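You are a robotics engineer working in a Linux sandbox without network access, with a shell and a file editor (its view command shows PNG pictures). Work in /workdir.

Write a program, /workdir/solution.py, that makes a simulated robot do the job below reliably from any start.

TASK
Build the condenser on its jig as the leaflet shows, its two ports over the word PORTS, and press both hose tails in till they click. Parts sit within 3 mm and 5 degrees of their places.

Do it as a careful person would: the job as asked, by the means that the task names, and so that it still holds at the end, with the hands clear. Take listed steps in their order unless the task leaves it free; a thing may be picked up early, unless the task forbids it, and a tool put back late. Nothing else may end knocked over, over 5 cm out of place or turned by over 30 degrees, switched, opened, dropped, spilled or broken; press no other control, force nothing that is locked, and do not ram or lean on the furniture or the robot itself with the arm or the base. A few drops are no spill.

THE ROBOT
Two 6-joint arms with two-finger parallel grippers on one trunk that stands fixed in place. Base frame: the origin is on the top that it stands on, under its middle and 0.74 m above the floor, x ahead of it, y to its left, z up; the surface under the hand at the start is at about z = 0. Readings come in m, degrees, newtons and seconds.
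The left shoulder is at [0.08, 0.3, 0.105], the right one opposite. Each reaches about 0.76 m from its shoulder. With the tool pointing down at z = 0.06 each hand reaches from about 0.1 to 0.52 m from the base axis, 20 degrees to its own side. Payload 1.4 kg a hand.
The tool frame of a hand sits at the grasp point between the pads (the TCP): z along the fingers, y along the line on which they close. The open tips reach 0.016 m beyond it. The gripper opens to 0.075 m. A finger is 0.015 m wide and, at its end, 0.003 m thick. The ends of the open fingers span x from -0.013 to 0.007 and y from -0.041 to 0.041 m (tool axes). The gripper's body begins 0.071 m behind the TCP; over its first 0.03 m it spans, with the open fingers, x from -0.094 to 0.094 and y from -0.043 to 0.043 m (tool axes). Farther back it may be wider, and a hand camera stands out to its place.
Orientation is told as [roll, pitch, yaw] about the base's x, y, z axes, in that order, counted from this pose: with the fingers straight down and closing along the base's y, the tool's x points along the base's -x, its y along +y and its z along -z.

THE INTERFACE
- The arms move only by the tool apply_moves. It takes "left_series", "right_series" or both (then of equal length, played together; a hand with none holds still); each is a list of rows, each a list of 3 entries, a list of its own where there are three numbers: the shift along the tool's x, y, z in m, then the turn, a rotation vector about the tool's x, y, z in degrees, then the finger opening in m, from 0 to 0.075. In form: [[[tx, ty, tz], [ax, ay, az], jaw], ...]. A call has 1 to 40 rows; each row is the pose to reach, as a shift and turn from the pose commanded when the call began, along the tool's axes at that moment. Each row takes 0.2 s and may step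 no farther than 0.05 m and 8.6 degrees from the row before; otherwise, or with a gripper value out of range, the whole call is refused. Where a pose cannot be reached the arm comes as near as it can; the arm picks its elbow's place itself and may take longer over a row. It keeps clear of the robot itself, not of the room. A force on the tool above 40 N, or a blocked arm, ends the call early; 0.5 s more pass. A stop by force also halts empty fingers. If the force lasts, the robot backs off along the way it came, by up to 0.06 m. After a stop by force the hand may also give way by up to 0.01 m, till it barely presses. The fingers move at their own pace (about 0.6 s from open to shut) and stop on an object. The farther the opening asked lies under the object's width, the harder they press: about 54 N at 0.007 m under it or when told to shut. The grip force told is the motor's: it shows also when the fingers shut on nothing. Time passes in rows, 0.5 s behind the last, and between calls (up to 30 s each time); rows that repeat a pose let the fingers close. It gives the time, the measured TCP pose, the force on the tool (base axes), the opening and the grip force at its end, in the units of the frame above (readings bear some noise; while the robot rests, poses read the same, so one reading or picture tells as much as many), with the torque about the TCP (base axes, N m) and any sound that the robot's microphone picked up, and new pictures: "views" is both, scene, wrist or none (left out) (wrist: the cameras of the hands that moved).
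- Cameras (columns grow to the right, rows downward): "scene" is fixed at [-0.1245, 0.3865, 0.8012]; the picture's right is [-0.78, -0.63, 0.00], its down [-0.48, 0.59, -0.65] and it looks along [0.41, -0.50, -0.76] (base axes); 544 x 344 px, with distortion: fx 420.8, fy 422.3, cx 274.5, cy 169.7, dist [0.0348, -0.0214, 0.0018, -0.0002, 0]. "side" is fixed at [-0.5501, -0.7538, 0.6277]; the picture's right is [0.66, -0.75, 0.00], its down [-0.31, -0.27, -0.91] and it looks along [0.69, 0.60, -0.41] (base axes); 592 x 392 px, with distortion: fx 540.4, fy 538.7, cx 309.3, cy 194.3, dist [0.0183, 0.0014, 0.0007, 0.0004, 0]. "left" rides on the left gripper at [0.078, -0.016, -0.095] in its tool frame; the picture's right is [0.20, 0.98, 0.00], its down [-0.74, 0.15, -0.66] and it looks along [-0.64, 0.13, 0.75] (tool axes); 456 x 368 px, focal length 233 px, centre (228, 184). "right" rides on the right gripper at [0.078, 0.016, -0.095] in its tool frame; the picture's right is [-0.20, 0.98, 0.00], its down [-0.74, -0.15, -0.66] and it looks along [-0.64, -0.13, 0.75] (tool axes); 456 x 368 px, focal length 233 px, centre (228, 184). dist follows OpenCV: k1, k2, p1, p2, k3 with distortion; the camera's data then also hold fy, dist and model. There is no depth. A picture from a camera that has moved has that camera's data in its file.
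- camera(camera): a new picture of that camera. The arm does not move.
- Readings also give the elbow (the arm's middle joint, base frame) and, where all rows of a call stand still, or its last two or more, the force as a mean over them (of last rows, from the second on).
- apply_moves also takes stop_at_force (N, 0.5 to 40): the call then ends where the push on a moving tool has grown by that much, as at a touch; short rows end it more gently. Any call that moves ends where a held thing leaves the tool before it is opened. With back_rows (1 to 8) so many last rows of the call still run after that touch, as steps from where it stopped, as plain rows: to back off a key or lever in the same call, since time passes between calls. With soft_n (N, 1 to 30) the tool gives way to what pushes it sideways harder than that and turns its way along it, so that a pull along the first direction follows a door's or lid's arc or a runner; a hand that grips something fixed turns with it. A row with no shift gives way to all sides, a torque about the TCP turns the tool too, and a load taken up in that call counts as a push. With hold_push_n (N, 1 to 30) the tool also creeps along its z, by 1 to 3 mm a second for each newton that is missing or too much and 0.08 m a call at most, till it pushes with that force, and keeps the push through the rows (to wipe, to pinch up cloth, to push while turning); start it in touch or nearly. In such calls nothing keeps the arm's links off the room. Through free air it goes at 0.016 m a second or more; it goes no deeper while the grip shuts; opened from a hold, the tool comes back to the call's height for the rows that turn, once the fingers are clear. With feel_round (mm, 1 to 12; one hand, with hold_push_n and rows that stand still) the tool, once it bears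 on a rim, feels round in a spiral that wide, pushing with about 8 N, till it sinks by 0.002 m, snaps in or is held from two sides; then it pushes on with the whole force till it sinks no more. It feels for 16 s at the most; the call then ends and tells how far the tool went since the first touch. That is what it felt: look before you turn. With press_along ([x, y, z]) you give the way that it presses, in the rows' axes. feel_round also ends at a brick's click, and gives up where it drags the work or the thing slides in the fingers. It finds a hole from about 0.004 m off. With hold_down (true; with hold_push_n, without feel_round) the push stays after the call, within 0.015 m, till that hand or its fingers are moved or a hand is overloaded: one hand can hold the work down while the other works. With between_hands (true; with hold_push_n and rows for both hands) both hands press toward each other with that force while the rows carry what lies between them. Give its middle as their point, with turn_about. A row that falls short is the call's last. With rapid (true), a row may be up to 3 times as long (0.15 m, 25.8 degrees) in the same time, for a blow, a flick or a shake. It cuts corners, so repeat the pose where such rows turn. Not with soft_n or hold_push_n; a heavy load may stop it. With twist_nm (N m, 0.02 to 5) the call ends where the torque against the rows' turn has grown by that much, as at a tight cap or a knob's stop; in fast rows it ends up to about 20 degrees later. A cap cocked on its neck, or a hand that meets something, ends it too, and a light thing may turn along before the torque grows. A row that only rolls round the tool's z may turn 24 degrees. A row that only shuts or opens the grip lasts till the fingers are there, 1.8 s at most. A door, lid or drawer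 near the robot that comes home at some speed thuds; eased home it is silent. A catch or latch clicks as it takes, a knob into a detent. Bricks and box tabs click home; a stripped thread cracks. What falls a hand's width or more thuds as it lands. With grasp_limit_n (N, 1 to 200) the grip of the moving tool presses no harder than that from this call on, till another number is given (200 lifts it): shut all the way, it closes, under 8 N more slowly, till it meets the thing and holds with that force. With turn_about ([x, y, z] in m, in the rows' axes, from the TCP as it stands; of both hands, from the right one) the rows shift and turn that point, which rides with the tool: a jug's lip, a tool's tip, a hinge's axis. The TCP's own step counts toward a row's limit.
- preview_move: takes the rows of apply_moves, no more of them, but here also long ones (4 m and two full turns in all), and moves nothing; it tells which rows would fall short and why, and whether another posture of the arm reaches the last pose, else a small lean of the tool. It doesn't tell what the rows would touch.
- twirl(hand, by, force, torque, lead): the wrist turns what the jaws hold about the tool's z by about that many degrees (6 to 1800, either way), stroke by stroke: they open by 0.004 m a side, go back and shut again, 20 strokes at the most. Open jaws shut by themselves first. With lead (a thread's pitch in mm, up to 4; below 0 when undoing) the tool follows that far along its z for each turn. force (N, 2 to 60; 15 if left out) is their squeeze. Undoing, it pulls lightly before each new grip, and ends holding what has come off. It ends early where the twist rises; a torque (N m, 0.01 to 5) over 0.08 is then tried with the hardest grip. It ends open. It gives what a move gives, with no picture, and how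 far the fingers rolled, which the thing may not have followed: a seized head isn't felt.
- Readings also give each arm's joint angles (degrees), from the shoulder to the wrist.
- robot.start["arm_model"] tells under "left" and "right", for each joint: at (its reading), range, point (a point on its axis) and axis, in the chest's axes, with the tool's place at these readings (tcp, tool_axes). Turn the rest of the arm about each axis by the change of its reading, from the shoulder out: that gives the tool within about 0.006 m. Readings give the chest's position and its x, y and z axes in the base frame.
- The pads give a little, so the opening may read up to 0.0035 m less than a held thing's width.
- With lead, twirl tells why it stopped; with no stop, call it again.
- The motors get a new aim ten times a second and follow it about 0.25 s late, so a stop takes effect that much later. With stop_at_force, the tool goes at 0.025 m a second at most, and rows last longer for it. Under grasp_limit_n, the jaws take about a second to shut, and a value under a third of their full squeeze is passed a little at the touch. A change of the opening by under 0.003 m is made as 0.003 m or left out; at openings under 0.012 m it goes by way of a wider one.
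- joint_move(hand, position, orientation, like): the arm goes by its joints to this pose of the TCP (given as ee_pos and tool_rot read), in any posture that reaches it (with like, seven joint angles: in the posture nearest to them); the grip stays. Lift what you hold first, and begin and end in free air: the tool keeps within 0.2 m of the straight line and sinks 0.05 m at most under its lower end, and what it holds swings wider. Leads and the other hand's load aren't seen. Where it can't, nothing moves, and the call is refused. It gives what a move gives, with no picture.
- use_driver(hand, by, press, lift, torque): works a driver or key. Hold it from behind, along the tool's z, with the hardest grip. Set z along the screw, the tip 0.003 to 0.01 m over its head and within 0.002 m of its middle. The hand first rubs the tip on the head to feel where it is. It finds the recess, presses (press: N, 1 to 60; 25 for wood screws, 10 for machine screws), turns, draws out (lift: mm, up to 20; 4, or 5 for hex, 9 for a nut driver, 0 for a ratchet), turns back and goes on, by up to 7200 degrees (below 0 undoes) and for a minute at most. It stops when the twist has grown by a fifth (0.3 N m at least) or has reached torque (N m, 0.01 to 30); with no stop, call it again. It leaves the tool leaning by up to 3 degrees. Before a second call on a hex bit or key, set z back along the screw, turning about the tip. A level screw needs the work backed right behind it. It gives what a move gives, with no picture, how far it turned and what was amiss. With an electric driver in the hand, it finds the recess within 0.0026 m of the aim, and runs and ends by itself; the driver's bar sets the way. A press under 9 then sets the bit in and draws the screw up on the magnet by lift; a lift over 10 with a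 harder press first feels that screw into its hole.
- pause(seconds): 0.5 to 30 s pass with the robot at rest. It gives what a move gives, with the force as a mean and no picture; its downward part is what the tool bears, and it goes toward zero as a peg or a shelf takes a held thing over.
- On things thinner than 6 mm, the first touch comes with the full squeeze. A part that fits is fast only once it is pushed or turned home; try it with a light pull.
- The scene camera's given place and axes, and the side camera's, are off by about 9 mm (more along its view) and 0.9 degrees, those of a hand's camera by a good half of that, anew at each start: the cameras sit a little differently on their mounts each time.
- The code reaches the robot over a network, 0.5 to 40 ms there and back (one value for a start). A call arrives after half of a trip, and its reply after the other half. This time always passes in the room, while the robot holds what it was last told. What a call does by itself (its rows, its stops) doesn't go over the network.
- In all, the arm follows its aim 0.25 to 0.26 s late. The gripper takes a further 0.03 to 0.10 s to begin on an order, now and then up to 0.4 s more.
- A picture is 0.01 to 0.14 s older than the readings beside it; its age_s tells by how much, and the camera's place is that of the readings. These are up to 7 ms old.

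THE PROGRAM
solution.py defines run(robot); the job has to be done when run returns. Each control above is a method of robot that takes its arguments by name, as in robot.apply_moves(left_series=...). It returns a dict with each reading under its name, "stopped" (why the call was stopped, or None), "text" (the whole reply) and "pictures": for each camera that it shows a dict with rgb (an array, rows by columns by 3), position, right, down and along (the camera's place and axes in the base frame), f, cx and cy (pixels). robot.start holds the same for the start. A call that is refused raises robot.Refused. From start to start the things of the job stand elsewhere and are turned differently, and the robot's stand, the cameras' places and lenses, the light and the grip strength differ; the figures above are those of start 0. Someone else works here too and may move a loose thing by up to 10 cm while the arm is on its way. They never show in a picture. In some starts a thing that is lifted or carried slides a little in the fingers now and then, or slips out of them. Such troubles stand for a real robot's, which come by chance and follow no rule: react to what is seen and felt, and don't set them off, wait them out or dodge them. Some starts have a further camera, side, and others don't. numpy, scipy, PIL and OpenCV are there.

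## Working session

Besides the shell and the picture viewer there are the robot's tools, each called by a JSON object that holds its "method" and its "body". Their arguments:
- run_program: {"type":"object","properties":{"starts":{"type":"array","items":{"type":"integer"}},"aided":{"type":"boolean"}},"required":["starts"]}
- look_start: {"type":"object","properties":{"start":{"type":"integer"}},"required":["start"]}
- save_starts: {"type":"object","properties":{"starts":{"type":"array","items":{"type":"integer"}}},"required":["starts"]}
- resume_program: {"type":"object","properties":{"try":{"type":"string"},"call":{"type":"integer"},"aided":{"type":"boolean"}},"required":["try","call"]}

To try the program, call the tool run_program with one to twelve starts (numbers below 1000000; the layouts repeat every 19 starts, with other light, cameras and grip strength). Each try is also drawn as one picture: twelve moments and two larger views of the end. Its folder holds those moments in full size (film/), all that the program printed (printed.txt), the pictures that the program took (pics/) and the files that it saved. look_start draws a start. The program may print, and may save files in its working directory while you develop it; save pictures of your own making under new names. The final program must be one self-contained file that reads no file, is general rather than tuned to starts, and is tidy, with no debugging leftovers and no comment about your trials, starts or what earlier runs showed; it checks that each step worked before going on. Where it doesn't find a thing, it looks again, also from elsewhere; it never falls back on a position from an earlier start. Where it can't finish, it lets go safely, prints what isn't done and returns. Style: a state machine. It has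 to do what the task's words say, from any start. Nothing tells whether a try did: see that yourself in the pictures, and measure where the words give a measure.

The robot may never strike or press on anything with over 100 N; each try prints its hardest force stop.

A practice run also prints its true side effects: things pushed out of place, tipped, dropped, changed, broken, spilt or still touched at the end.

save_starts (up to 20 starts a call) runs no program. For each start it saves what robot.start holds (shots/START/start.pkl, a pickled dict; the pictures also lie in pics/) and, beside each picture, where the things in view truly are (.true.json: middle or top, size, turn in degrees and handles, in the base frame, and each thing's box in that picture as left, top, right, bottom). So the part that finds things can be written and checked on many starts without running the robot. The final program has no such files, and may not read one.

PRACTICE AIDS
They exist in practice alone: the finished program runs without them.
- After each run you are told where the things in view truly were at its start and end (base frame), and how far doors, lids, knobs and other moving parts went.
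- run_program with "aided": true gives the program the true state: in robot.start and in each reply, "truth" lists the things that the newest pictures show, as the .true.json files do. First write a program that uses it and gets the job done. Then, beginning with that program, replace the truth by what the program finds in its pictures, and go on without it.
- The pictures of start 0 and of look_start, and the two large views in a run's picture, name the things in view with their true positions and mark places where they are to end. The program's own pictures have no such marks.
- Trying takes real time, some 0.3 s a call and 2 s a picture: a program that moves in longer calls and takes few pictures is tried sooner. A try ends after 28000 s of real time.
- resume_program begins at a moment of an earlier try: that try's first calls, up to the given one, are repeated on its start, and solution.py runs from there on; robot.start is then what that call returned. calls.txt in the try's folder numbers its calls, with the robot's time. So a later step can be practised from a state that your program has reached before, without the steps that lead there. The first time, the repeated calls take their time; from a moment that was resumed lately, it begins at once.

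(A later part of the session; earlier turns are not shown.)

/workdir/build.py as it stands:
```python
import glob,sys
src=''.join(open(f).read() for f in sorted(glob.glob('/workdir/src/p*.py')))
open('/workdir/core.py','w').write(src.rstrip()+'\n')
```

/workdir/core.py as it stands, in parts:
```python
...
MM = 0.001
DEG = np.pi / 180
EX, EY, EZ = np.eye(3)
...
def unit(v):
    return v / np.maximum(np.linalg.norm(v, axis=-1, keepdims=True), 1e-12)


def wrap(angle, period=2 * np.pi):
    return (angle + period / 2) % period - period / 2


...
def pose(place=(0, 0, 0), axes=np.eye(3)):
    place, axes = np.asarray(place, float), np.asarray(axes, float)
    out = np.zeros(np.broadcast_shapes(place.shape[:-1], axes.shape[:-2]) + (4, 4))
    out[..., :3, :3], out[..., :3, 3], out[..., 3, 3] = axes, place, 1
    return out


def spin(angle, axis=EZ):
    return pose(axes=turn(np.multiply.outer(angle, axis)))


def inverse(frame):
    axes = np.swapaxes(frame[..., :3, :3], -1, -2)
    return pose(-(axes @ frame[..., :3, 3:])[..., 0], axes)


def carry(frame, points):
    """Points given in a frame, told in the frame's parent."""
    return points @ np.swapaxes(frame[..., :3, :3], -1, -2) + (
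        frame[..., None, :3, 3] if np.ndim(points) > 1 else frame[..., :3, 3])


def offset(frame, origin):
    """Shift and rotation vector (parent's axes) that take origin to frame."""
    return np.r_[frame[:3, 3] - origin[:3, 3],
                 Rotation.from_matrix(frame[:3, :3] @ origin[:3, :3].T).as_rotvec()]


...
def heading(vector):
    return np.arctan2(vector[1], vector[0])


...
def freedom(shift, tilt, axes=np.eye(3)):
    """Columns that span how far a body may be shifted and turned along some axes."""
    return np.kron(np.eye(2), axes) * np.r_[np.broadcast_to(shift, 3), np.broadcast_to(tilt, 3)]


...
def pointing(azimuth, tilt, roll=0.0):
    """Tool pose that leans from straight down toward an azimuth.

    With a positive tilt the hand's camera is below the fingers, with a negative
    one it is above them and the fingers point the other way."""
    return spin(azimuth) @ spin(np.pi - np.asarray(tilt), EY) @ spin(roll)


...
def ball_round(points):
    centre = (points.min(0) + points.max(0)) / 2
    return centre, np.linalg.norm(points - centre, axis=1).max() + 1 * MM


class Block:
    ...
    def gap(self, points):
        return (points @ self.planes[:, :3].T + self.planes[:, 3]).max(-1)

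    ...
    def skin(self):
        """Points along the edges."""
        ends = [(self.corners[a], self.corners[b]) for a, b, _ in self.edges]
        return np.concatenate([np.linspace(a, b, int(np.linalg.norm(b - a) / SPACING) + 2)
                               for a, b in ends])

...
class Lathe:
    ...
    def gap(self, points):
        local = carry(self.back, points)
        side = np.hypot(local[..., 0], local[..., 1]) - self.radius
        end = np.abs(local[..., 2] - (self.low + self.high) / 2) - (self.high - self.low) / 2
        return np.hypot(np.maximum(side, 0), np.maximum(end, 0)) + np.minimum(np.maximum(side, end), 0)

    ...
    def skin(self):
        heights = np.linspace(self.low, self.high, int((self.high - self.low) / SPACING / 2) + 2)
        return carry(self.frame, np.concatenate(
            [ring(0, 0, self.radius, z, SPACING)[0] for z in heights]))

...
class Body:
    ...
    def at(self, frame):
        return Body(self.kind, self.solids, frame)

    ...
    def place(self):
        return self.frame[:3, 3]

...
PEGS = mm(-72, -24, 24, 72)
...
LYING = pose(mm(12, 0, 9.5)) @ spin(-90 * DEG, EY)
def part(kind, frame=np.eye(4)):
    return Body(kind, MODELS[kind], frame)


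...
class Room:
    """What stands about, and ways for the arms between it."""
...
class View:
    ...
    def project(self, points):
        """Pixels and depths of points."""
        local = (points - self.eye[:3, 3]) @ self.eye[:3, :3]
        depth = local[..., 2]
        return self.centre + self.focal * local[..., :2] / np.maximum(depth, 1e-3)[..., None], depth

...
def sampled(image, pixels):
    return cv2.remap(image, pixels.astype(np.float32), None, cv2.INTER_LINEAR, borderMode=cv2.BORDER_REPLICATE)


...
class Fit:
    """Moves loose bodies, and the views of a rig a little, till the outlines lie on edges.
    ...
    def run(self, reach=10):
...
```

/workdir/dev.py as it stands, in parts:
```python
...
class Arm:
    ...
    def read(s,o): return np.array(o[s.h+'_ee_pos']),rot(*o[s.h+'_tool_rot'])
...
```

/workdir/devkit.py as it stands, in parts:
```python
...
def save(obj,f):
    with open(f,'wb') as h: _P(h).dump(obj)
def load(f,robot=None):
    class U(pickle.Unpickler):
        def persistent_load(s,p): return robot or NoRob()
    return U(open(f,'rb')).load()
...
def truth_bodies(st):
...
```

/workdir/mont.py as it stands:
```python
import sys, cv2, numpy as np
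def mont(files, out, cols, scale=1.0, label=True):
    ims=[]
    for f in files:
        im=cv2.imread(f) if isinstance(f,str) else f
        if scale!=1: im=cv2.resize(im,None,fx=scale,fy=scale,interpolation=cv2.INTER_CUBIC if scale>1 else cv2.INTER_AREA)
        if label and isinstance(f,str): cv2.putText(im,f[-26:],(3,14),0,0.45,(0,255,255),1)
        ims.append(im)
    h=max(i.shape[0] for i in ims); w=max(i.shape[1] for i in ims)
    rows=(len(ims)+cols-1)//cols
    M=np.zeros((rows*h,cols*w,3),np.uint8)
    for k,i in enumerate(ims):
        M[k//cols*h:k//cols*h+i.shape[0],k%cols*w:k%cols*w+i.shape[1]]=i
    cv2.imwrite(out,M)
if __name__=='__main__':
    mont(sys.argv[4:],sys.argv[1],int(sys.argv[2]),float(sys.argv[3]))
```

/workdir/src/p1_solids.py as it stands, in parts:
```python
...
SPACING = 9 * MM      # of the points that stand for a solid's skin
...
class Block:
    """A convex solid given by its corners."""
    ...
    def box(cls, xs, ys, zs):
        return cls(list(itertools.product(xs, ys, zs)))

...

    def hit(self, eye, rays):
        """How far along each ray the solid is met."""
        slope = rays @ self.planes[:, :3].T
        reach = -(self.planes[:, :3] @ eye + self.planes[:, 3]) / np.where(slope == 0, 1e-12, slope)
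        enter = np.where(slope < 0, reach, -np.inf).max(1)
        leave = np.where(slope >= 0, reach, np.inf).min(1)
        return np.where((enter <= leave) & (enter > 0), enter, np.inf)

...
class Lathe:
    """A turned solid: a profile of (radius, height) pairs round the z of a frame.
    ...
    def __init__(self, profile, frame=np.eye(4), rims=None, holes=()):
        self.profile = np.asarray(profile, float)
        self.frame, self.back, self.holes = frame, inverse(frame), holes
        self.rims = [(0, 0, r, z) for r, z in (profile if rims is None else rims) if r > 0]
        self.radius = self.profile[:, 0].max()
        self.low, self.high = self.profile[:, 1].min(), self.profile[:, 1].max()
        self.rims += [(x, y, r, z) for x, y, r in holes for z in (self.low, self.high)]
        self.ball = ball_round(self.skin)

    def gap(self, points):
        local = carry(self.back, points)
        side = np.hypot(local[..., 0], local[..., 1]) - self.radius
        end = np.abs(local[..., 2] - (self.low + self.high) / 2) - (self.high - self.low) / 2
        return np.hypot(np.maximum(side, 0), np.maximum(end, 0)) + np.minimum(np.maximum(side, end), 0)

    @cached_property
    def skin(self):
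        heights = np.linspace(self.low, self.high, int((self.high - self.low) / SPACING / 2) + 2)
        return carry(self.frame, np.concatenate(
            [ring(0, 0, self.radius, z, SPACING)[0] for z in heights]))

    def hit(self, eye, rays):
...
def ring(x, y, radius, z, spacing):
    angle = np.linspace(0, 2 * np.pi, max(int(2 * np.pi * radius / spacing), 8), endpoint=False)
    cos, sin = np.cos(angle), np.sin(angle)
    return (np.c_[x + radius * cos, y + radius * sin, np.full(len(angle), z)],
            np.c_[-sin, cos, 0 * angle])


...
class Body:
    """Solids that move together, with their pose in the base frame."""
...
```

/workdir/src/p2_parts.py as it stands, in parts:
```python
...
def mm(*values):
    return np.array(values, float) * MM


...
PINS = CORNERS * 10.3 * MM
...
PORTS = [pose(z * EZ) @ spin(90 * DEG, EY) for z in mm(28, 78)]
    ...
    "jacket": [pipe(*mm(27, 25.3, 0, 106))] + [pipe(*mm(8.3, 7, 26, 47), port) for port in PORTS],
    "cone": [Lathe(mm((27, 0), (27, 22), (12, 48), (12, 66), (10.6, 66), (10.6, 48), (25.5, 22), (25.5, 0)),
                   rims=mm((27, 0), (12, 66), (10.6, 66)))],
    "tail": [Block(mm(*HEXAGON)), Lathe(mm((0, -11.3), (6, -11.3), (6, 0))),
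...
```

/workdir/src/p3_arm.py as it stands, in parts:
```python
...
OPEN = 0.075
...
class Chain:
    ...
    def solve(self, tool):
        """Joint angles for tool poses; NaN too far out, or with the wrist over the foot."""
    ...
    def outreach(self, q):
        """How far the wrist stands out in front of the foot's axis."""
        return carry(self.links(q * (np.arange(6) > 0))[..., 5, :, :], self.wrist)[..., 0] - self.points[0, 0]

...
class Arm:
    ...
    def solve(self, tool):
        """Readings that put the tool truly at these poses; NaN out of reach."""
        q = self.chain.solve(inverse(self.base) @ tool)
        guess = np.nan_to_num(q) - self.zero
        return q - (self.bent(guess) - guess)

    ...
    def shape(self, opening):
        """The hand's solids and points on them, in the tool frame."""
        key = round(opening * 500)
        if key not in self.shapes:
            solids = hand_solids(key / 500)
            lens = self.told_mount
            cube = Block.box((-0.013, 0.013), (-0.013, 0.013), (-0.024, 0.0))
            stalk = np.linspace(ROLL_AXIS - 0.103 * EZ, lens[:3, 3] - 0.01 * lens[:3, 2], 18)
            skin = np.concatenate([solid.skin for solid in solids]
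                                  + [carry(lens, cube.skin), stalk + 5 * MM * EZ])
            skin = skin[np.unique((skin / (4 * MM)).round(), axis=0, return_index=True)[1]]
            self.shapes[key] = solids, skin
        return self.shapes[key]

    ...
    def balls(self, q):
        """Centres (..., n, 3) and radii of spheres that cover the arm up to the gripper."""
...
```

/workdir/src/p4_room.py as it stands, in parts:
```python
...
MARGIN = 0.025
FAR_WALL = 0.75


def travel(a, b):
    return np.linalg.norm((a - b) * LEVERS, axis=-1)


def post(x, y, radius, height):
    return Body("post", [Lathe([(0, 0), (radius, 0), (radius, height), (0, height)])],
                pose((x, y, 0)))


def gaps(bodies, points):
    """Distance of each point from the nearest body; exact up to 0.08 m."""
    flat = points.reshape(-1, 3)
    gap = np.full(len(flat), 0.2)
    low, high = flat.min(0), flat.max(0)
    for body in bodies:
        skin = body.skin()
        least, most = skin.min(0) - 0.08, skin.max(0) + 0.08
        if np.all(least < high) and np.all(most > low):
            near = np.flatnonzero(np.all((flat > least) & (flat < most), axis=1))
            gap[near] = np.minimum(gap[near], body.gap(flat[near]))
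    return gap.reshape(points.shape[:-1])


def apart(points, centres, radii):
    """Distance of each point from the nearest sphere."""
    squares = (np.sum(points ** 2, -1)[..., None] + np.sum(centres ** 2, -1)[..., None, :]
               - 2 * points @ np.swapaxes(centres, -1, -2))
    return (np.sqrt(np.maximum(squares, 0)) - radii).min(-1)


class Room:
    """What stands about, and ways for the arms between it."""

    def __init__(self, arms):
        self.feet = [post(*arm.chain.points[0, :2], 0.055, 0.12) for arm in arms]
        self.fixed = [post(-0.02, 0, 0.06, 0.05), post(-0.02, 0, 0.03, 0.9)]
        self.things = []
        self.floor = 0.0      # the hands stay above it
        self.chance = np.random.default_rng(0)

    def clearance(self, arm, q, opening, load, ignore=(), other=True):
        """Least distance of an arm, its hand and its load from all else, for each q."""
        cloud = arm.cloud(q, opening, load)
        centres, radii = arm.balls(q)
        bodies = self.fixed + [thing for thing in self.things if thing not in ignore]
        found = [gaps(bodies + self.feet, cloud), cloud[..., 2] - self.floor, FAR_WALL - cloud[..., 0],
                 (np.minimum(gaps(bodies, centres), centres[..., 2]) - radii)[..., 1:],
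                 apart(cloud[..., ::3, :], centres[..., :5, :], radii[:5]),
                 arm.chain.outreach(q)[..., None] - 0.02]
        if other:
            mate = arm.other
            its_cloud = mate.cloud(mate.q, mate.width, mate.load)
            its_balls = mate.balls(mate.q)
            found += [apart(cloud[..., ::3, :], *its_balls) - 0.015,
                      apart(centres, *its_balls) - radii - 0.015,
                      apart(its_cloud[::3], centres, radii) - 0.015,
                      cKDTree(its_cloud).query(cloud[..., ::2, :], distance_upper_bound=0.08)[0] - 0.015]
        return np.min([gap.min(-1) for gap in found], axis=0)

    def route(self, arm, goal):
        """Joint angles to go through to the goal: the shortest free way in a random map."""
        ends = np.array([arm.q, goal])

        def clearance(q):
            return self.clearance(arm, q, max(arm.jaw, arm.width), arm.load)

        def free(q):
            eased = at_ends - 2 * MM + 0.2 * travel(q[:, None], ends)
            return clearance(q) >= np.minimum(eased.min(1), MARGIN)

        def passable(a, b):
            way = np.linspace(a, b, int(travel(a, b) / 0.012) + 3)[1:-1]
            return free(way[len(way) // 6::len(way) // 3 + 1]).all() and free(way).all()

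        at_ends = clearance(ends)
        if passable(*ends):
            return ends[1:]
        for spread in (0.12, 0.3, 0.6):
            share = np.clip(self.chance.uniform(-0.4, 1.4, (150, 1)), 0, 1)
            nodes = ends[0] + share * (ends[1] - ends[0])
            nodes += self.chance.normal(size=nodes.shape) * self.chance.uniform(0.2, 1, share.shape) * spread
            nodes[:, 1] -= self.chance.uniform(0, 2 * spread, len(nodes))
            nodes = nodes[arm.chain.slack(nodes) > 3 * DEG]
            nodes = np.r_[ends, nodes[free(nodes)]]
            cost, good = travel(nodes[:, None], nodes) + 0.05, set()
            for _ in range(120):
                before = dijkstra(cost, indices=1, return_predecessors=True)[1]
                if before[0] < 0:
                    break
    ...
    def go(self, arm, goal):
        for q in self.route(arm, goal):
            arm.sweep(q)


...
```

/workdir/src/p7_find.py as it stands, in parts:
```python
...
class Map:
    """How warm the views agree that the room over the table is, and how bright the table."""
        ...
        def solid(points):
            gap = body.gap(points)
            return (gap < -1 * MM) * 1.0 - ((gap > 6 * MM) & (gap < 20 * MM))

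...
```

```bash
cd /workdir && python3 - <<'E'
s=open('/workdir/src/p7_find.py').read()
s+='''

def overlap(a, b):
    def within(body, other):
        centres = carry(body.frame, np.array([solid.ball[0] for solid in body.solids]))
        return other.gap(np.r_[body.skin(), centres]).min() < -4 * MM
    return within(a, b) or within(b, a)


def turned(body, angle):
    """The body turned on the spot."""
    middle = pose(carry(body.frame, ball_round(body.at(np.eye(4)).skin())[0]) * (body.kind == "tail")
                  + body.place * (body.kind != "tail"))
    return body.at(middle @ spin(angle) @ inverse(middle) @ body.frame)


def pinpoint(body, views, scene, shift=6 * MM, yaw=8 * DEG, reach=12):
    """Slides a body about till it fits the views; tells how well it does."""
    fit = Fit(Steady(views), {body: freedom([shift, shift, shift / 3], [0, 0, yaw])}, scene=scene).run(reach)
    share, count = fit.support(body)
    return share * count / (count + 30)


def find(kind, count, chart, views, scene):
    """The best fitting things of a kind that stand clear of the scene."""
    found = []
    for rest in RESTS.get(kind, [np.eye(4)]):
        guesses = [(score, body) for score, body in chart.guesses(kind, rest)
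                   if not any(overlap(body, other) for other in scene)]
        for score, guess in guesses[:count + 2]:
            if score > 0.5 * guesses[min(count, len(guesses)) - 1][0]:
                ways = [turned(guess, angle * DEG) for angle in TURNS.get(kind, [0])]
                found += [(pinpoint(body, views, scene), score, body) for body in ways]
    things = []
    for support, score, body in sorted(found, key=lambda entry: -entry[0]):
        if not any(overlap(body, other) for other in things):
            body.score = round(support, 2), round(float(score), 2)
            things.append(body)
    return things


RESTS = {"tail": [LYING]}
TURNS = {"collar": [0, 30, 60], "tail": [0, 180]}
'''
open('/workdir/src/p7_find.py','w').write(s)
s=open('/workdir/src/p5_view.py').read()
s=s.rstrip()+'''


class Steady:
    """Views that stay as they are."""

    def __init__(self, views):
        self.views = views

    def move(self, step):
        pass

    def twists(self):
        return np.zeros((len(self.views), 6, 0))


'''
open('/workdir/src/p5_view.py','w').write(s)
E
python3 build.py
cat > t16.py <<'E'
import os; os.environ['OMP_NUM_THREADS']=os.environ['OPENBLAS_NUM_THREADS']='1'
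from devkit import *
cv2.setNumThreads(1)
for st in map(int,sys.argv[1:]):
    d=glob.glob(f'runs/0[01][09]_start{st}')[0]
    cal=load(d+'/cal.pkl'); views=cal.views; t=time.time(); M=Map(views); T=truth_bodies(st)
    room=Room(cal.arms); scene=room.fixed+room.feet; out=[]
    for kind,n in (('leaflet',1),('board',1),('jacket',1),('cone',1),('collar',2),('tail',2),('jig',1)):
        f=find(kind,n,M,views,scene); txt=kind
        for k,b in enumerate(f):
            txt+=(' |' if k==n else '')+' %.2f/%.2f'%b.score
            if k<n and kind!='jig':
                x=min([x for x in T if x.kind==kind],key=lambda x:np.linalg.norm(x.place-b.place)); o=offset(b.frame,x.frame)
                txt+='(%d,%d)'%(np.linalg.norm(o[:3])*1000,np.degrees(wrap(o[5],{'collar':90,'cone':0.1,'board':180}.get(kind,360)*DEG)))
            elif k<n: txt+='(%d %d %d)'%(*b.place[:2]*1000,np.degrees(heading(b.frame[:,0]))%360)
        out.append(txt); scene=scene+f[:n]
        if kind=='board': scene+=[part('tube',f[0].frame@pose((x,0,0.016))) for x in PEGS]
    print(st,int(time.time()-t),'; '.join(out),flush=True); save((cal,scene[4:]),d+'/found.pkl')
E
python3 t16.py 0 1 2 3 4 5 6 7 8 9 > v/o1.txt 2>&1 & python3 t16.py 10 11 12 13 14 15 16 17 18 > v/o2.txt 2>&1; wait; cat v/o1.txt v/o2.txt
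```

```text
0 6 leaflet 0.38/0.38(14,-1); board 0.54/0.55(12,-1) | 0.25/0.37; jacket 0.38/0.71(7,-2) | 0.13/0.48 0.08/0.36; cone 0.43/0.59(4,0) | 0.13/0.34 0.12/0.43; collar 0.39/0.67(10,0) 0.34/0.68(8,-1); tail 0.38/0.80(5,-1) 0.34/0.75(4,-2); jig 0.35/0.46(245 -55 178)
1 9 leaflet 0.45/0.38(12,0); board 0.50/0.57(4,0) | 0.12/0.36; jacket 0.43/0.72(10,2) | 0.15/0.44; cone 0.49/0.53(8,0) | 0.15/0.36 0.15/0.39; collar 0.42/0.75(10,0) 0.40/0.70(9,0); tail 0.37/0.66(8,1) 0.36/0.72(5,1); jig 0.36/0.45(343 -95 181) | 0.02/0.25
2 10 leaflet 0.37/0.35(15,0); board 0.53/0.54(12,0); jacket 0.41/0.67(15,0) | 0.12/0.50 0.07/0.35; cone 0.46/0.61(16,0) | 0.25/0.35 0.09/0.42; collar 0.37/0.72(10,-3) 0.37/0.61(12,0); tail 0.38/0.66(17,0) 0.37/0.72(16,0); jig 0.36/0.51(325 -104 179) | 0.05/0.34 0.02/0.37
3 10 leaflet 0.41/0.35(14,-1) | 0.03/0.19; board 0.51/0.57(9,0); jacket 0.44/0.70(10,0) | 0.08/0.37; cone 0.49/0.45(15,0) | 0.25/0.43 0.13/0.38; collar 0.37/0.69(4,-1) 0.36/0.73(7,0); tail 0.38/0.79(6,-1) 0.31/0.66(10,0); jig 0.32/0.56(336 -155 179) | 0.04/0.32
4 11 leaflet 0.44/0.34(9,0) | 0.03/0.19; board 0.52/0.56(9,0) | 0.23/0.31; jacket 0.44/0.72(6,1) | 0.17/0.45 0.15/0.38; cone 0.54/0.54(3,0) | 0.13/0.38 0.12/0.44; collar 0.43/0.74(5,0) 0.43/0.75(8,1); tail 0.38/0.58(4,0) 0.37/0.66(5,0); jig 0.40/0.54(334 -98 180) | 0.09/0.30
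5 9 leaflet 0.43/0.37(17,-1) | 0.03/0.19; board 0.51/0.58(11,-1) | 0.08/0.31; jacket 0.46/0.70(11,-1) | 0.15/0.48 0.09/0.38; cone 0.51/0.58(5,0) | 0.12/0.41 0.10/0.45; collar 0.42/0.77(7,-3) 0.42/0.65(3,-1); tail 0.42/0.71(8,-1) 0.41/0.75(10,0); jig 0.36/0.53(337 -108 178) | 0.06/0.27
6 9 leaflet 0.46/0.37(11,0) | 0.03/0.21; board 0.51/0.59(14,0); jacket 0.46/0.72(10,0) | 0.16/0.46; cone 0.53/0.55(11,0) | 0.12/0.35 0.09/0.42; collar 0.41/0.72(14,-1) 0.37/0.67(12,-1); tail 0.43/0.70(10,0) 0.37/0.73(8,0); jig 0.37/0.58(351 -153 179)
7 11 leaflet 0.43/0.37(2,0); board 0.46/0.53(4,0) | 0.24/0.37; jacket 0.46/0.71(5,0) | 0.14/0.49 0.09/0.38; cone 0.49/0.59(3,0) | 0.12/0.34 0.12/0.45; collar 0.40/0.66(5,0) 0.40/0.74(4,0); tail 0.34/0.73(2,0) 0.33/0.74(2,0); jig 0.39/0.59(343 -102 179)
8 10 leaflet 0.40/0.39(15,0); board 0.48/0.53(13,0) | 0.23/0.31; jacket 0.35/0.72(16,0) | 0.17/0.37 0.12/0.45; cone 0.41/0.54(15,0) | 0.27/0.43 0.23/0.39; collar 0.35/0.71(14,0) 0.32/0.64(14,-1); tail 0.37/0.67(17,-1) 0.35/0.78(16,0); jig 0.33/0.51(324 -101 179) | 0.07/0.32 0.03/0.29
9 10 leaflet 0.42/0.36(18,0); board 0.50/0.54(21,0); jacket 0.47/0.70(13,-1) | 0.13/0.46; cone 0.49/0.55(12,0) | 0.12/0.40 0.10/0.41; collar 0.40/0.69(19,0) 0.39/0.73(18,-1); tail 0.36/0.72(12,-1) 0.36/0.73(11,0); jig 0.35/0.56(354 -107 179) | 0.09/0.35
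10 7 leaflet 0.42/0.41(9,0); board 0.51/0.55(4,0); jacket 0.41/0.72(7,0) | 0.13/0.39 0.07/0.40; cone 0.44/0.49(6,0) | 0.20/0.46 0.10/0.45; collar 0.39/0.72(4,0) 0.37/0.73(5,0); tail 0.35/0.68(6,0) 0.35/0.83(6,0); jig 0.35/0.54(285 -50 180)
11 8 leaflet 0.44/0.39(13,-1); board 0.48/0.57(9,0) | 0.17/0.28; jacket 0.46/0.73(8,0) | 0.16/0.45 0.08/0.39; cone 0.51/0.55(7,0) | 0.12/0.33 0.09/0.45; collar 0.39/0.76(6,-1) 0.38/0.69(10,0); tail 0.40/0.76(6,0) 0.39/0.80(5,-1); jig 0.37/0.59(340 -6 179) | 0.09/0.35
12 9 leaflet 0.41/0.36(10,0); board 0.49/0.54(10,0); jacket 0.41/0.74(11,0) | 0.17/0.47 0.08/0.37; cone 0.51/0.58(11,0) | 0.24/0.42 0.10/0.44; collar 0.40/0.67(9,0) 0.40/0.74(8,0); tail 0.39/0.69(10,0) 0.33/0.65(10,0); jig 0.37/0.48(280 -54 179) | 0.09/0.28
13 10 leaflet 0.33/0.36(7,0); board 0.47/0.52(6,-1); jacket 0.41/0.73(2,1) | 0.15/0.40 0.11/0.47; cone 0.48/0.57(5,0) | 0.25/0.43 0.10/0.46; collar 0.39/0.73(6,2) 0.37/0.69(10,1); tail 0.35/0.83(2,-1) 0.34/0.60(3,0); jig 0.36/0.50(292 -51 179) | 0.09/0.29
14 10 leaflet 0.39/0.39(13,0); board 0.52/0.54(14,0); jacket 0.45/0.75(10,1) | 0.14/0.50 0.13/0.39; cone 0.50/0.60(10,0) | 0.24/0.41 0.20/0.45; collar 0.42/0.68(10,2) 0.39/0.69(13,2); tail 0.42/0.60(8,0) 0.35/0.72(10,0); jig 0.39/0.51(328 -96 180) | 0.05/0.28
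15 10 leaflet 0.44/0.36(11,1) | 0.04/0.23; board 0.50/0.57(8,0); jacket 0.44/0.66(8,1) | 0.09/0.45 0.09/0.34; cone 0.50/0.54(5,0) | 0.14/0.37 0.11/0.39; collar 0.43/0.73(12,1) 0.41/0.65(4,0); tail 0.36/0.71(5,0) 0.36/0.63(4,1); jig 0.37/0.60(341 -144 181)
16 12 leaflet 0.42/0.34(15,0); board 0.51/0.56(12,0); jacket 0.46/0.72(9,0) | 0.15/0.46 0.10/0.37; cone 0.50/0.56(9,0) | 0.30/0.42 0.11/0.42; collar 0.42/0.73(11,0) 0.40/0.61(10,0); tail 0.38/0.82(10,0) 0.36/0.75(10,0); jig 0.39/0.52(329 0 180)
17 9 leaflet 0.14/0.26(11,2); board 0.51/0.56(20,2) | 0.12/0.38; jacket 0.46/0.73(11,1) | 0.07/0.45; cone 0.47/0.55(4,0) | 0.12/0.36 0.11/0.41; collar 0.41/0.69(7,1) 0.40/0.67(7,1); tail 0.39/0.43(7,0) 0.35/0.69(4,0); jig 0.35/0.49(290 -49 181) | 0.10/0.30
18 9 leaflet 0.49/0.33(10,0) | 0.05/0.17; board 0.55/0.50(10,1); jacket 0.49/0.72(6,1) | 0.15/0.49 0.10/0.37; cone 0.53/0.60(5,0) | 0.14/0.34 0.12/0.42; collar 0.44/0.70(11,1) 0.42/0.52(12,1); tail 0.43/0.77(4,0) 0.39/0.72(5,0); jig 0.39/0.53(333 4 181)
```

```bash
cd /workdir && python3 - <<'E'
from devkit import *
from mont import mont
ims=[]
for st in range(19):
    d=glob.glob(f'runs/0[01][09]_start{st}')[0]
    cal,B=load(d+'/found.pkl'); L=B[0]
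    u,v=np.meshgrid(np.linspace(0.21,-0.21,420),np.linspace(1,0,300))
    P=carry(L.frame,np.dstack([-0.097+0.153*v,u,0.265*v]).reshape(-1,3)).reshape(300,420,3)
    best=np.zeros((300,420)); im=np.zeros((300,420,3),np.uint8)
    for w in cal.views:
        px,z=w.project(P); ok=w.within(px,z)&(sampled(w.hidden,px)==0); n=L.frame[:3,:3]@np.array([-0.866,0,0.5])
        s=ok*(unit(w.eye[:3,3]-P)@n)/z**2; m=s>best; im[m]=sampled(w.rgb,px)[m][:,::-1]; best=np.maximum(best,s)
    ims.append(im)
mont(ims,'v/a.png',5,0.95)
E
```

```text
(no output)
```

View /workdir/v/a.png

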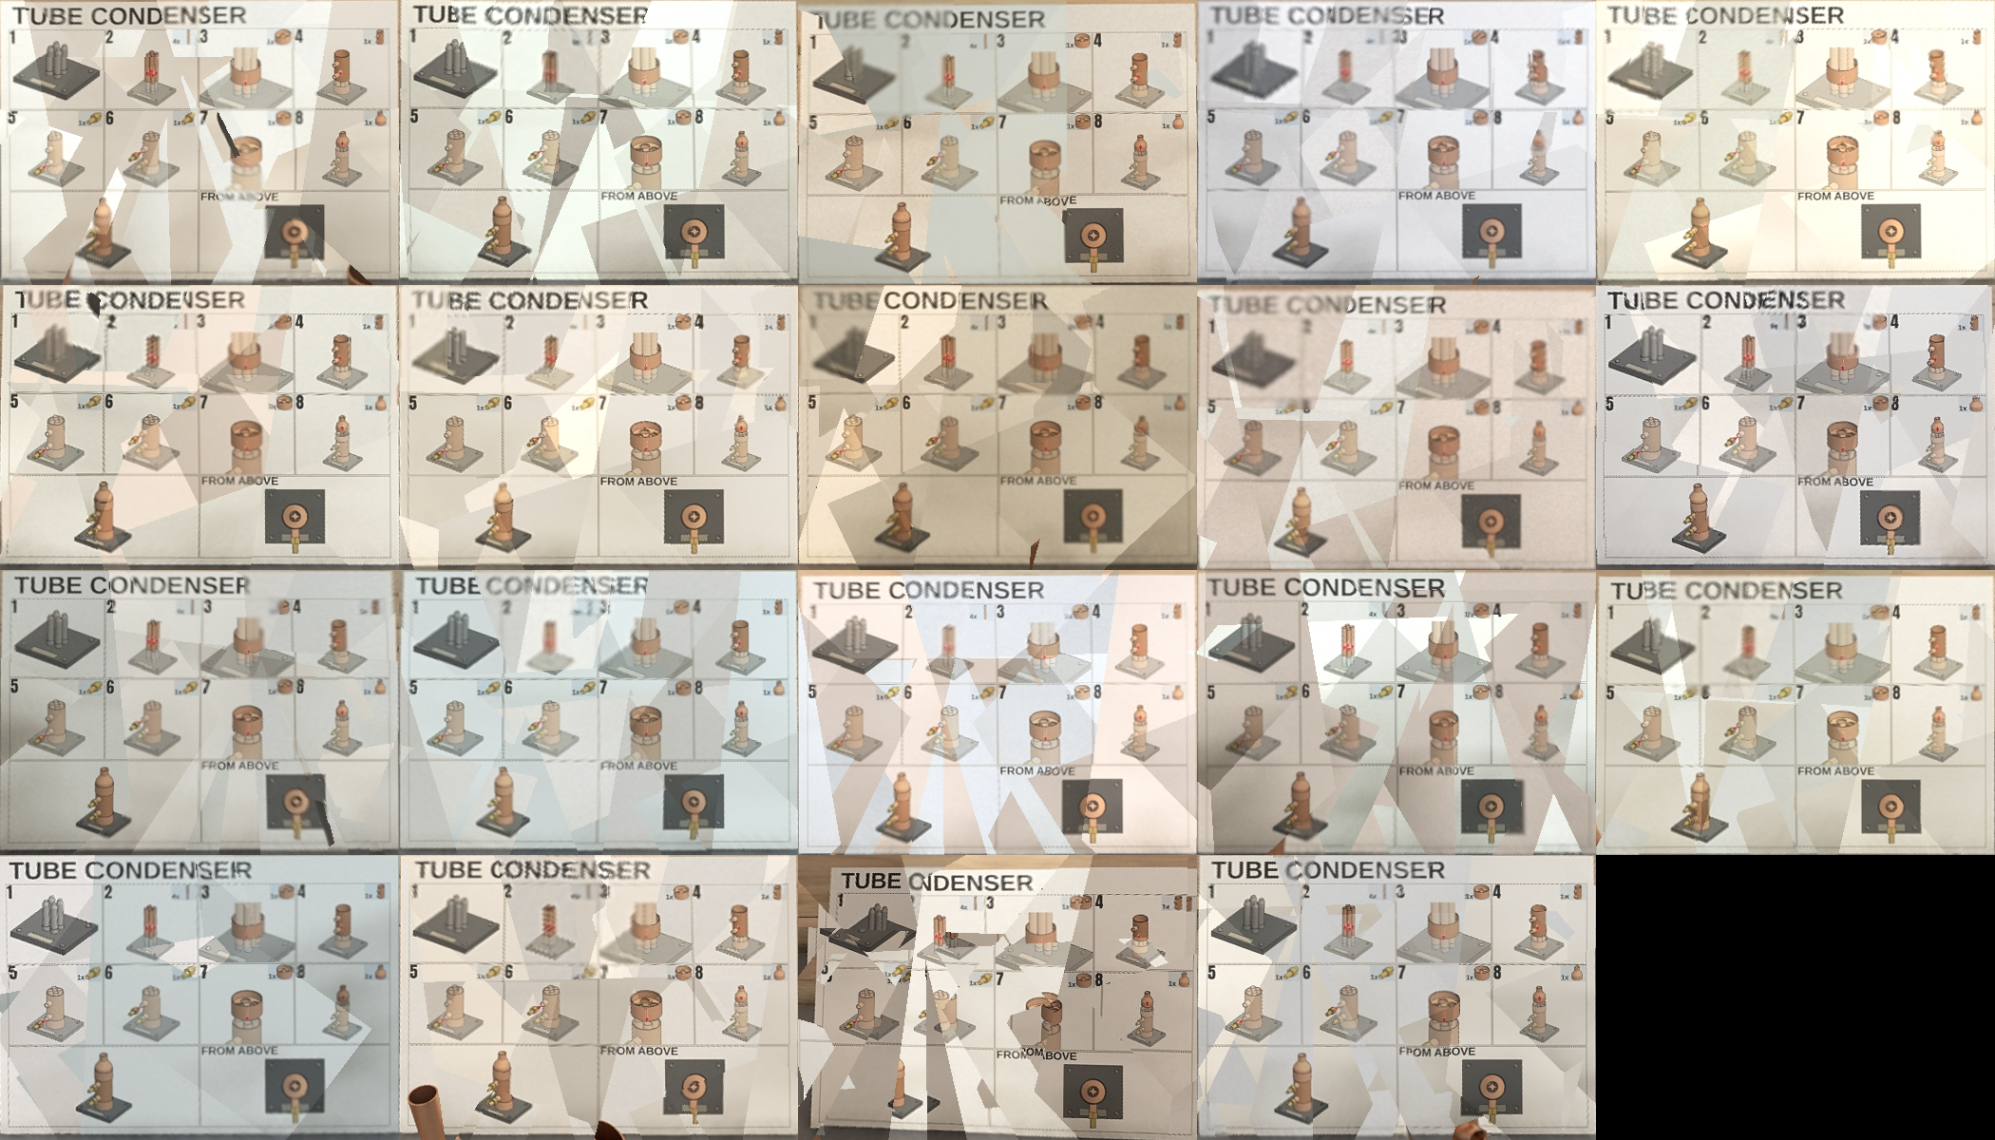

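```bash
cd /workdir && python3 - <<'E'
s=open('src/p1_solids.py').read()
s=s.replace('''        self.radius = self.profile[:, 0].max()
        self.low, self.high = self.profile[:, 1].min(), self.profile[:, 1].max()
        self.rims += [(x, y, r, z) for x, y, r in holes for z in (self.low, self.high)]
        self.ball = ball_round(self.skin)

    def gap(self, points):
        local = carry(self.back, points)
        side = np.hypot(local[..., 0], local[..., 1]) - self.radius
        end = np.abs(local[..., 2] - (self.low + self.high) / 2) - (self.high - self.low) / 2
        return np.hypot(np.maximum(side, 0), np.maximum(end, 0)) + np.minimum(np.maximum(side, end), 0)

    @cached_property
    def skin(self):
        heights = np.linspace(self.low, self.high, int((self.high - self.low) / SPACING / 2) + 2)
        return carry(self.frame, np.concatenate(
            [ring(0, 0, self.radius, z, SPACING)[0] for z in heights]))
''','''        self.rims += [(x, y, r, z) for x, y, r in holes for z in np.unique(self.profile[:, 1])]
        hull = ConvexHull(np.r_[self.profile, self.profile * (-1, 1)])
        self.lines = hull.equations[hull.equations[:, 0] > -1e-6]
        flank = np.unique(np.abs(hull.points[hull.vertices, 0]) * 1j + hull.points[hull.vertices, 1])
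        heights = np.linspace(flank[0].real, flank[-1].real, int(np.ptp(flank.real) / SPACING / 2) + 2)
        self.skin = carry(frame, np.concatenate(
            [ring(0, 0, np.interp(z, flank.real, flank.imag), z, SPACING)[0] for z in heights]))
        self.ball = ball_round(np.r_[self.skin, carry(frame, np.concatenate(
            [ring(0, 0, r, z, SPACING)[0] for r, z in self.profile]))])

    def gap(self, points):
        local = carry(self.back, points)
        section = np.stack([np.hypot(local[..., 0], local[..., 1]), local[..., 2]], -1)
        return (section @ self.lines[:, :2].T + self.lines[:, 2]).max(-1)
''')
s=s.replace('''        flank = np.unique(np.abs(hull.points[hull.vertices, 0]) * 1j + hull.points[hull.vertices, 1])
        heights = np.linspace(flank[0].real, flank[-1].real, int(np.ptp(flank.real) / SPACING / 2) + 2)
        self.skin = carry(frame, np.concatenate(
            [ring(0, 0, np.interp(z, flank.real, flank.imag), z, SPACING)[0] for z in heights]))
        self.ball = ball_round(np.r_[self.skin, carry(frame, np.concatenate(
            [ring(0, 0, r, z, SPACING)[0] for r, z in self.profile]))])
''','''        levels, radii = np.unique(np.abs(hull.points[hull.vertices, ::-1] * (0, 1))
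                                  + hull.points[hull.vertices, ::-1] * (1, 0), axis=0).T
        heights = np.linspace(levels[0], levels[-1], int(np.ptp(levels) / SPACING / 2) + 2)
        self.skin = carry(frame, np.concatenate([ring(0, 0, np.interp(z, levels, radii), z, SPACING)[0]
                                                 for z in np.union1d(heights, levels)]))
        self.ball = ball_round(self.skin)
''')
s=s.replace('''        levels, radii = np.unique(np.abs(hull.points[hull.vertices, ::-1] * (0, 1))
                                  + hull.points[hull.vertices, ::-1] * (1, 0), axis=0).T
''','''        levels, radii = np.array(sorted((z, r) for r, z in hull.points[hull.vertices] if r > 0)).T
''')
s=s.replace('''    def hit(self, eye, rays):
        """How far along each ray the solid is met."""''','''    def filling(self):
        """Points throughout a block whose corners are ordered as those of a box."""
        points = self.corners.reshape(2, 2, 2, 3)
        for _ in range(3):
            count = int(np.linalg.norm(points[1] - points[0], axis=-1).max() / (1.5 * SPACING)) + 2
            points = np.linspace(points[0], points[1], count, axis=2)
        return points.reshape(-1, 3)

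    def hit(self, eye, rays):
        """How far along each ray the solid is met."""''')
open('src/p1_solids.py','w').write(s)

s=open('src/p2_parts.py').read()
s=s.replace('''    "cone": [Lathe(mm((27, 0), (27, 22), (12, 48), (12, 66), (10.6, 66), (10.6, 48), (25.5, 22), (25.5, 0)),
                   rims=mm((27, 0), (12, 66), (10.6, 66)))],''','''    "cone": [Lathe(mm((27, 0), (27, 22), (12, 48)), rims=mm((27, 0))),
             Lathe(mm((12, 48), (12, 66), (10.6, 66), (10.6, 48)), rims=mm((12, 66), (10.6, 66)))],''')
open('src/p2_parts.py','w').write(s)

s=open('src/p3_arm.py').read()
s=s.replace('''            skin = np.concatenate([solid.skin for solid in solids]
                                  + [carry(lens, cube.skin), stalk + 5 * MM * EZ])
            skin = skin[np.unique((skin / (4 * MM)).round(), axis=0, return_index=True)[1]]
            self.shapes[key] = solids, skin
''','''            skin = np.concatenate([solid.filling() for solid in solids]
                                  + [carry(lens, cube.filling()), stalk + 5 * MM * EZ])
            skin = skin[np.unique((skin / (5 * MM)).round(), axis=0, return_index=True)[1]]
            tips = [solid.skin for solid in solids if solid.corners[:, 2].max() > -1 * MM]
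            self.shapes[key] = solids, np.concatenate([skin] + tips)
''')
open('src/p3_arm.py','w').write(s)

s=open('src/p4_room.py').read()
a=s.index('def gaps('); b=s.index('def apart(')
s=s[:a]+'''def gaps(bodies, points, radii=0.0):
    """For each set of points, its distance from each body; exact up to 0.08 m."""
    found = np.full((len(points), len(bodies)), 0.2)
    low, high = points.min(1), points.max(1)
    for k, body in enumerate(bodies):
        skin = body.skin()
        least, most = skin.min(0) - 0.08 - np.max(radii), skin.max(0) + 0.08 + np.max(radii)
        near = np.flatnonzero(np.all((least < high) & (most > low), axis=1))
        if len(near):
            found[near, k] = (body.gap(points[near]) - radii).min(1)
    return found


'''+s[b:]
a=s.index('class Room:'); b=s.index('        if passable(*ends):')
s=s[:a]+'''class Room:
    """What stands about, and ways for the arms between it."""

    def __init__(self, arms):
        self.arms, self.things = arms, []
        self.pole = [post(-0.02, 0, 0.065, 0.05), post(-0.02, 0, 0.035, 0.9)]
        self.cruise = CRUISE      # on their way, the hands stay above this height
        self.chance = np.random.default_rng(0)

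    @property
    def feet(self):
        return [Body("foot", FOOT, arm.base @ pose(arm.chain.points[0] * (1, 1, 0))) for arm in self.arms]

    def clearances(self, arm, q, opening, load=None, ignore=(), mate=None):
        """For each q, how far an arm with its hand and load is from the table (first)
        and from each other thing.  The other arm counts where its q is given."""
        cloud = arm.cloud(q, opening, load)
        centres, radii = arm.balls(q)
        bodies = self.pole + [thing for thing in self.things if thing not in ignore]
        found = [cloud[..., 2], (centres[..., 2] - radii)[:, 1:], FAR_WALL - cloud[..., 0],
                 apart(cloud[:, ::3], centres[:, :5], radii[:5]), arm.chain.outreach(q)[:, None] - 0.02]
        if mate is not None:
            other = arm.other
            its_cloud = other.cloud(mate, other.width, other.load).reshape(-1, 3)
            its_centres, its_radii = other.balls(np.atleast_2d(mate))
            its_balls = its_centres.reshape(-1, 3), np.tile(its_radii, len(its_centres))
            near = [apart(cloud[:, ::3], *its_balls), apart(centres, *its_balls) - radii,
                    apart(its_cloud[::3], centres, radii),
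                    cKDTree(its_cloud).query(cloud[:, ::2], distance_upper_bound=0.08)[0]]
            found.append(np.concatenate(near, 1) - 0.015)
        return np.c_[np.stack([gap.min(1) for gap in found], 1), gaps(self.feet, cloud),
                     np.minimum(gaps(bodies, cloud), gaps(bodies, centres[:, 1:], radii[1:]))]

    def route(self, arm, goal):
        """Joint angles to go through to the goal: the shortest free way in a random map."""
        ends = np.array([arm.q, goal])

        def clearances(q):
            found = self.clearances(arm, q, max(arm.jaw, arm.width), arm.load, mate=arm.other.q)
            return np.c_[found, found[:, 0] - self.cruise + MARGIN]

        def free(q):
            eased = at_ends - 2 * MM + 0.2 * travel(q[:, None], ends)[..., None]
            return np.all(clearances(q) >= np.minimum(eased.min(1), MARGIN), axis=1)

        def passable(a, b):
            way = np.linspace(a, b, int(travel(a, b) / 0.012) + 3)[1:-1]
            return free(way[len(way) // 6::len(way) // 3 + 1]).all() and free(way).all()

        at_ends = clearances(ends)
'''+s[b:]
s=s.replace('''FAR_WALL = 0.75
''','''CRUISE = 0.11
FAR_WALL = 0.72
FOOT = [Lathe(mm((0, 0), (55, 0), (55, 120), (0, 120))), Block.box(mm(-38, 38), mm(-103, 103), mm(0, 8))]
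''')
open('src/p4_room.py','w').write(s)
E
cat > src/p8_plan.py <<'E'


# ------------------------------------------------------------------- grasps

AZIMUTHS = np.arange(0, 360, 10) * DEG
# Steps of azimuth after which a part looks the same.
PERIODS = {"tube": 1, "collar": 9, "jacket": 36, "cone": 1, "tail": 1}
BACK = mm(0, 25, 50)      # how far the hand stands back on its way to or from a grasp


class Grasp:
    """The fingers on a part's axis at some height, leaning by a tilt, with the TCP held back by depth."""

    def __init__(self, width, height, tilt, depth, cost):
        self.width, self.cost = width * MM, cost
        self.opening = min(self.width + 24 * MM, OPEN)
        self.tools = pose(height * MM * EZ) @ pointing(AZIMUTHS, tilt * DEG) @ pose(-depth * MM * EZ)
        self.name = width, height, tilt, depth


def tail_depth(tilt):
    """Keeps the fingertips 7 mm past the axis, and so just off the table."""
    lean = tilt * DEG
    return 16 - (7 - 4.5 * abs(np.cos(lean))) / abs(np.sin(lean))


GRASPS = {
    "tube": [Grasp(16, 110, tilt, 0, abs(abs(tilt) - 25) / 30) for tilt in (15, 25, 35, 45, 55, -25, -45)],
    "collar": [Grasp(58, height, tilt, 0, abs(tilt + 32) / 40)
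               for height, tilt in ((23, -38), (22, -33), (20, -26), (20, 0), (20, 20), (20, 35))],
    "jacket": [Grasp(54, height, tilt, 0, abs(tilt - 40) / 30 + (height - 80) / 50)
               for height in (80, 94) for tilt in (20, 30, 40, 50, 60)],
    "cone": [Grasp(24, 64, tilt, 0, abs(abs(tilt) - 30) / 30) for tilt in (10, 20, 30, 40, 50, -30, -45)],
    "tail": [Grasp(width, height, tilt, tail_depth(tilt), 0) for width, height in ((22, 7), (12, 25))
             for tilt in (-48, -55, -65, -78, -90, -105, -120, 55, 65, 78, 90, 105)],
}


def strain(room, arm, tools, opening, load=None, ignore=()):
    """How tight each pose is for an arm, in reach and in room; infinite where it won't do."""
    q = arm.solve(tools)
    slack = arm.chain.slack(q)
    able = np.all(slack > 2 * DEG, axis=-1)[..., None] & (slack > 0)
    cost = np.full(slack.shape, np.inf)
    if able.any():
        found = room.clearances(arm, q[able], opening, load, ignore)
        tight = np.exp((3 * MM - np.maximum(found, 0)) / (4 * MM)).sum(1) + np.exp((3 - slack[able] / DEG) / 4)
        cost[able] = np.where(found.min(1) > 2 * MM, tight, np.inf)
    return cost


def backed(tools, distances=BACK):
    return tools[..., None, :, :] @ pose(np.outer(-distances, EZ))


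def lifted(tools, heights):
    return pose(np.outer(heights, EZ)) @ tools[..., None, :, :]


def taking(room, arm, body, grasp):
    """The cost of taking a body with a grasp, from each azimuth."""
    tools = body.frame @ grasp.tools
    cost = np.full(len(tools), np.inf)
    able = np.all(arm.chain.slack(arm.solve(np.concatenate([backed(tools), lifted(tools, LIFT)], 1))) > 2 * DEG, 1)
    able &= carry(tools, arm.shape(grasp.opening)[1])[..., 2].min(1) > 2 * MM
    cost[able] = strain(room, arm, backed(tools[able]), grasp.opening).max(1)
    able = np.isfinite(cost)
    cost[able] += 0.3 * strain(room, arm, tools[able, None], grasp.width + 8 * MM)[:, 0]
    cost[able] += 0.3 * strain(room, arm, lifted(tools[able], LIFT), grasp.width, ignore=[body]).max(1)
    return cost


LIFT = mm(20, 45)


class Seat:
    """Where a part belongs.  It comes in along its own -z, and is lined up at each gate's height."""

    def __init__(self, name, kind, frame, gates, falls=(0,)):
        self.name, self.kind, self.frame, self.gates, self.falls = name, kind, frame, mm(*gates), mm(*falls)
        self.body = None      # the part, once it is in

    def above(self, heights):
        return self.frame @ pose(np.multiply.outer(heights, EZ))


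def placing(room, arm, seat, tools, width, ignore):
    """The cost of seating a part that is held in these ways, and from what height it is let go."""
    def poses(heights, chosen):
        return seat.above(heights) @ tools[chosen, None]

    heights = np.linspace(seat.falls[-1], seat.gates[0] + HOVER, 5)
    way_in = strain(room, arm, poses(heights, slice(None)), width, ignore=ignore).max(1)
    costs = np.full((len(seat.falls), len(tools)), np.inf)
    able = np.isfinite(way_in)
    for k in reversed(range(len(seat.falls))):
        way_out = backed(poses(seat.falls[k:k + 1], able)[:, 0])
        costs[k, able] = strain(room, arm, way_out, width + RELEASE, ignore=ignore).max(1) + seat.falls[k] / (15 * MM)
        able = np.isfinite(costs[k])
    return 0.5 * way_in + costs.min(0), seat.falls[costs.argmin(0)]


HOVER = 15 * MM
RELEASE = 10 * MM


def best_way(room, bodies, seat):
    """The arm, body, grasp and azimuth that bring one of these bodies into a seat most easily."""
    ways, period = [], PERIODS[seat.kind]
    for arm, grasp in itertools.product(room.arms, GRASPS[seat.kind]):
        takes = [taking(room, arm, body, grasp) for body in bodies]
        if np.isfinite(takes).any():
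            places, falls = placing(room, arm, seat, grasp.tools, grasp.width, bodies)
            for body, take in zip(bodies, takes):
                total = grasp.cost + take + np.tile(places.reshape(-1, period).min(0), len(take) // period)
                k = total.argmin()
                j = k % period + period * places[k % period::period].argmin()
                ways.append((total[k], arm, body, grasp, k, j, falls[j], take[k], places[j]))
    return sorted(ways, key=lambda way: way[0])


def seats_on(jig):
    def at(x, y, z):
        return jig.frame @ pose((x, y, z * MM))

    jacket = at(0, 0, 27)
    return ([Seat("a tube", "tube", at(x, y, 20), [63], range(0, 31, 6)) for x, y in PINS]
            + [Seat("the lower collar", "collar", at(0, 0, 10), [134, 119], range(0, 31, 6)),
               Seat("the jacket", "jacket", jacket, [117, 17])]
            + [Seat(f"the {name} hose tail", "tail", jacket @ port @ pose(47 * MM * EZ), [14.5])
               for name, port in zip(("lower", "upper"), PORTS)]
            + [Seat("the upper collar", "collar", at(0, 0, 119), [24, 17]),
               Seat("the cone", "cone", at(0, 0, 136), [17])])
E
python3 build.py
cat > t17.py <<'E'
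import os; os.environ['OMP_NUM_THREADS']=os.environ['OPENBLAS_NUM_THREADS']='1'
from devkit import *
def world(st):
    d=glob.glob(f'runs/0[01][09]_start{st}')[0]
    cal,B=load(d+'/found.pkl'); B=[part(b.kind,b.frame) for b in B]
    for b in B: b.frame[2,3]={'tube':0.016,'tail':0.0095}.get(b.kind,0)
    room=Room(cal.arms); room.things=B; return cal,room
if __name__=='__main__':
  kinds=sys.argv[1].split(',')
  for st in map(int,sys.argv[2:]):
    cal,room=world(st); jig=room.things[-1]; used=[]; out=[]; t=time.time()
    for seat in seats_on(jig):
        bodies=[b for b in room.things if b.kind==seat.kind and b not in used]
        w=best_way(room,bodies,seat) if seat.kind in kinds else []
        if w and np.isfinite(w[0][0]):
            c,arm,b,g,k,j,fall,ct,cp=w[0]; out.append('%s %s%s f%d %.1f+%.1f'%(seat.kind[:3],arm.side[0],tuple(int(x) for x in g.name[1:3]),fall*1000,ct,cp))
        else:
            b=bodies[0]
            if seat.kind in kinds: out.append(seat.kind+' NONE')
        b.frame=seat.frame; used.append(b)
    print(st,int(time.time()-t),' | '.join(out),flush=True)
E
time python3 t17.py tube,collar,jacket,tail,cone 0
```

```text
0 48 tub r(110, 25) f0 0.4+0.0 | tub r(110, 25) f0 0.4+0.5 | tub r(110, 35) f18 0.4+1.6 | tub r(110, 35) f24 0.3+2.7 | col l(22, -33) f12 1.0+3.1 | jac r(80, 40) f0 0.4+0.8 | tai r(7, -55) f0 2.1+2.2 | tail NONE | col r(22, -33) f0 1.7+2.3 | con r(64, 30) f0 0.4+0.0
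real	0m49.635s
user	0m45.896s
sys	0m3.340s
```

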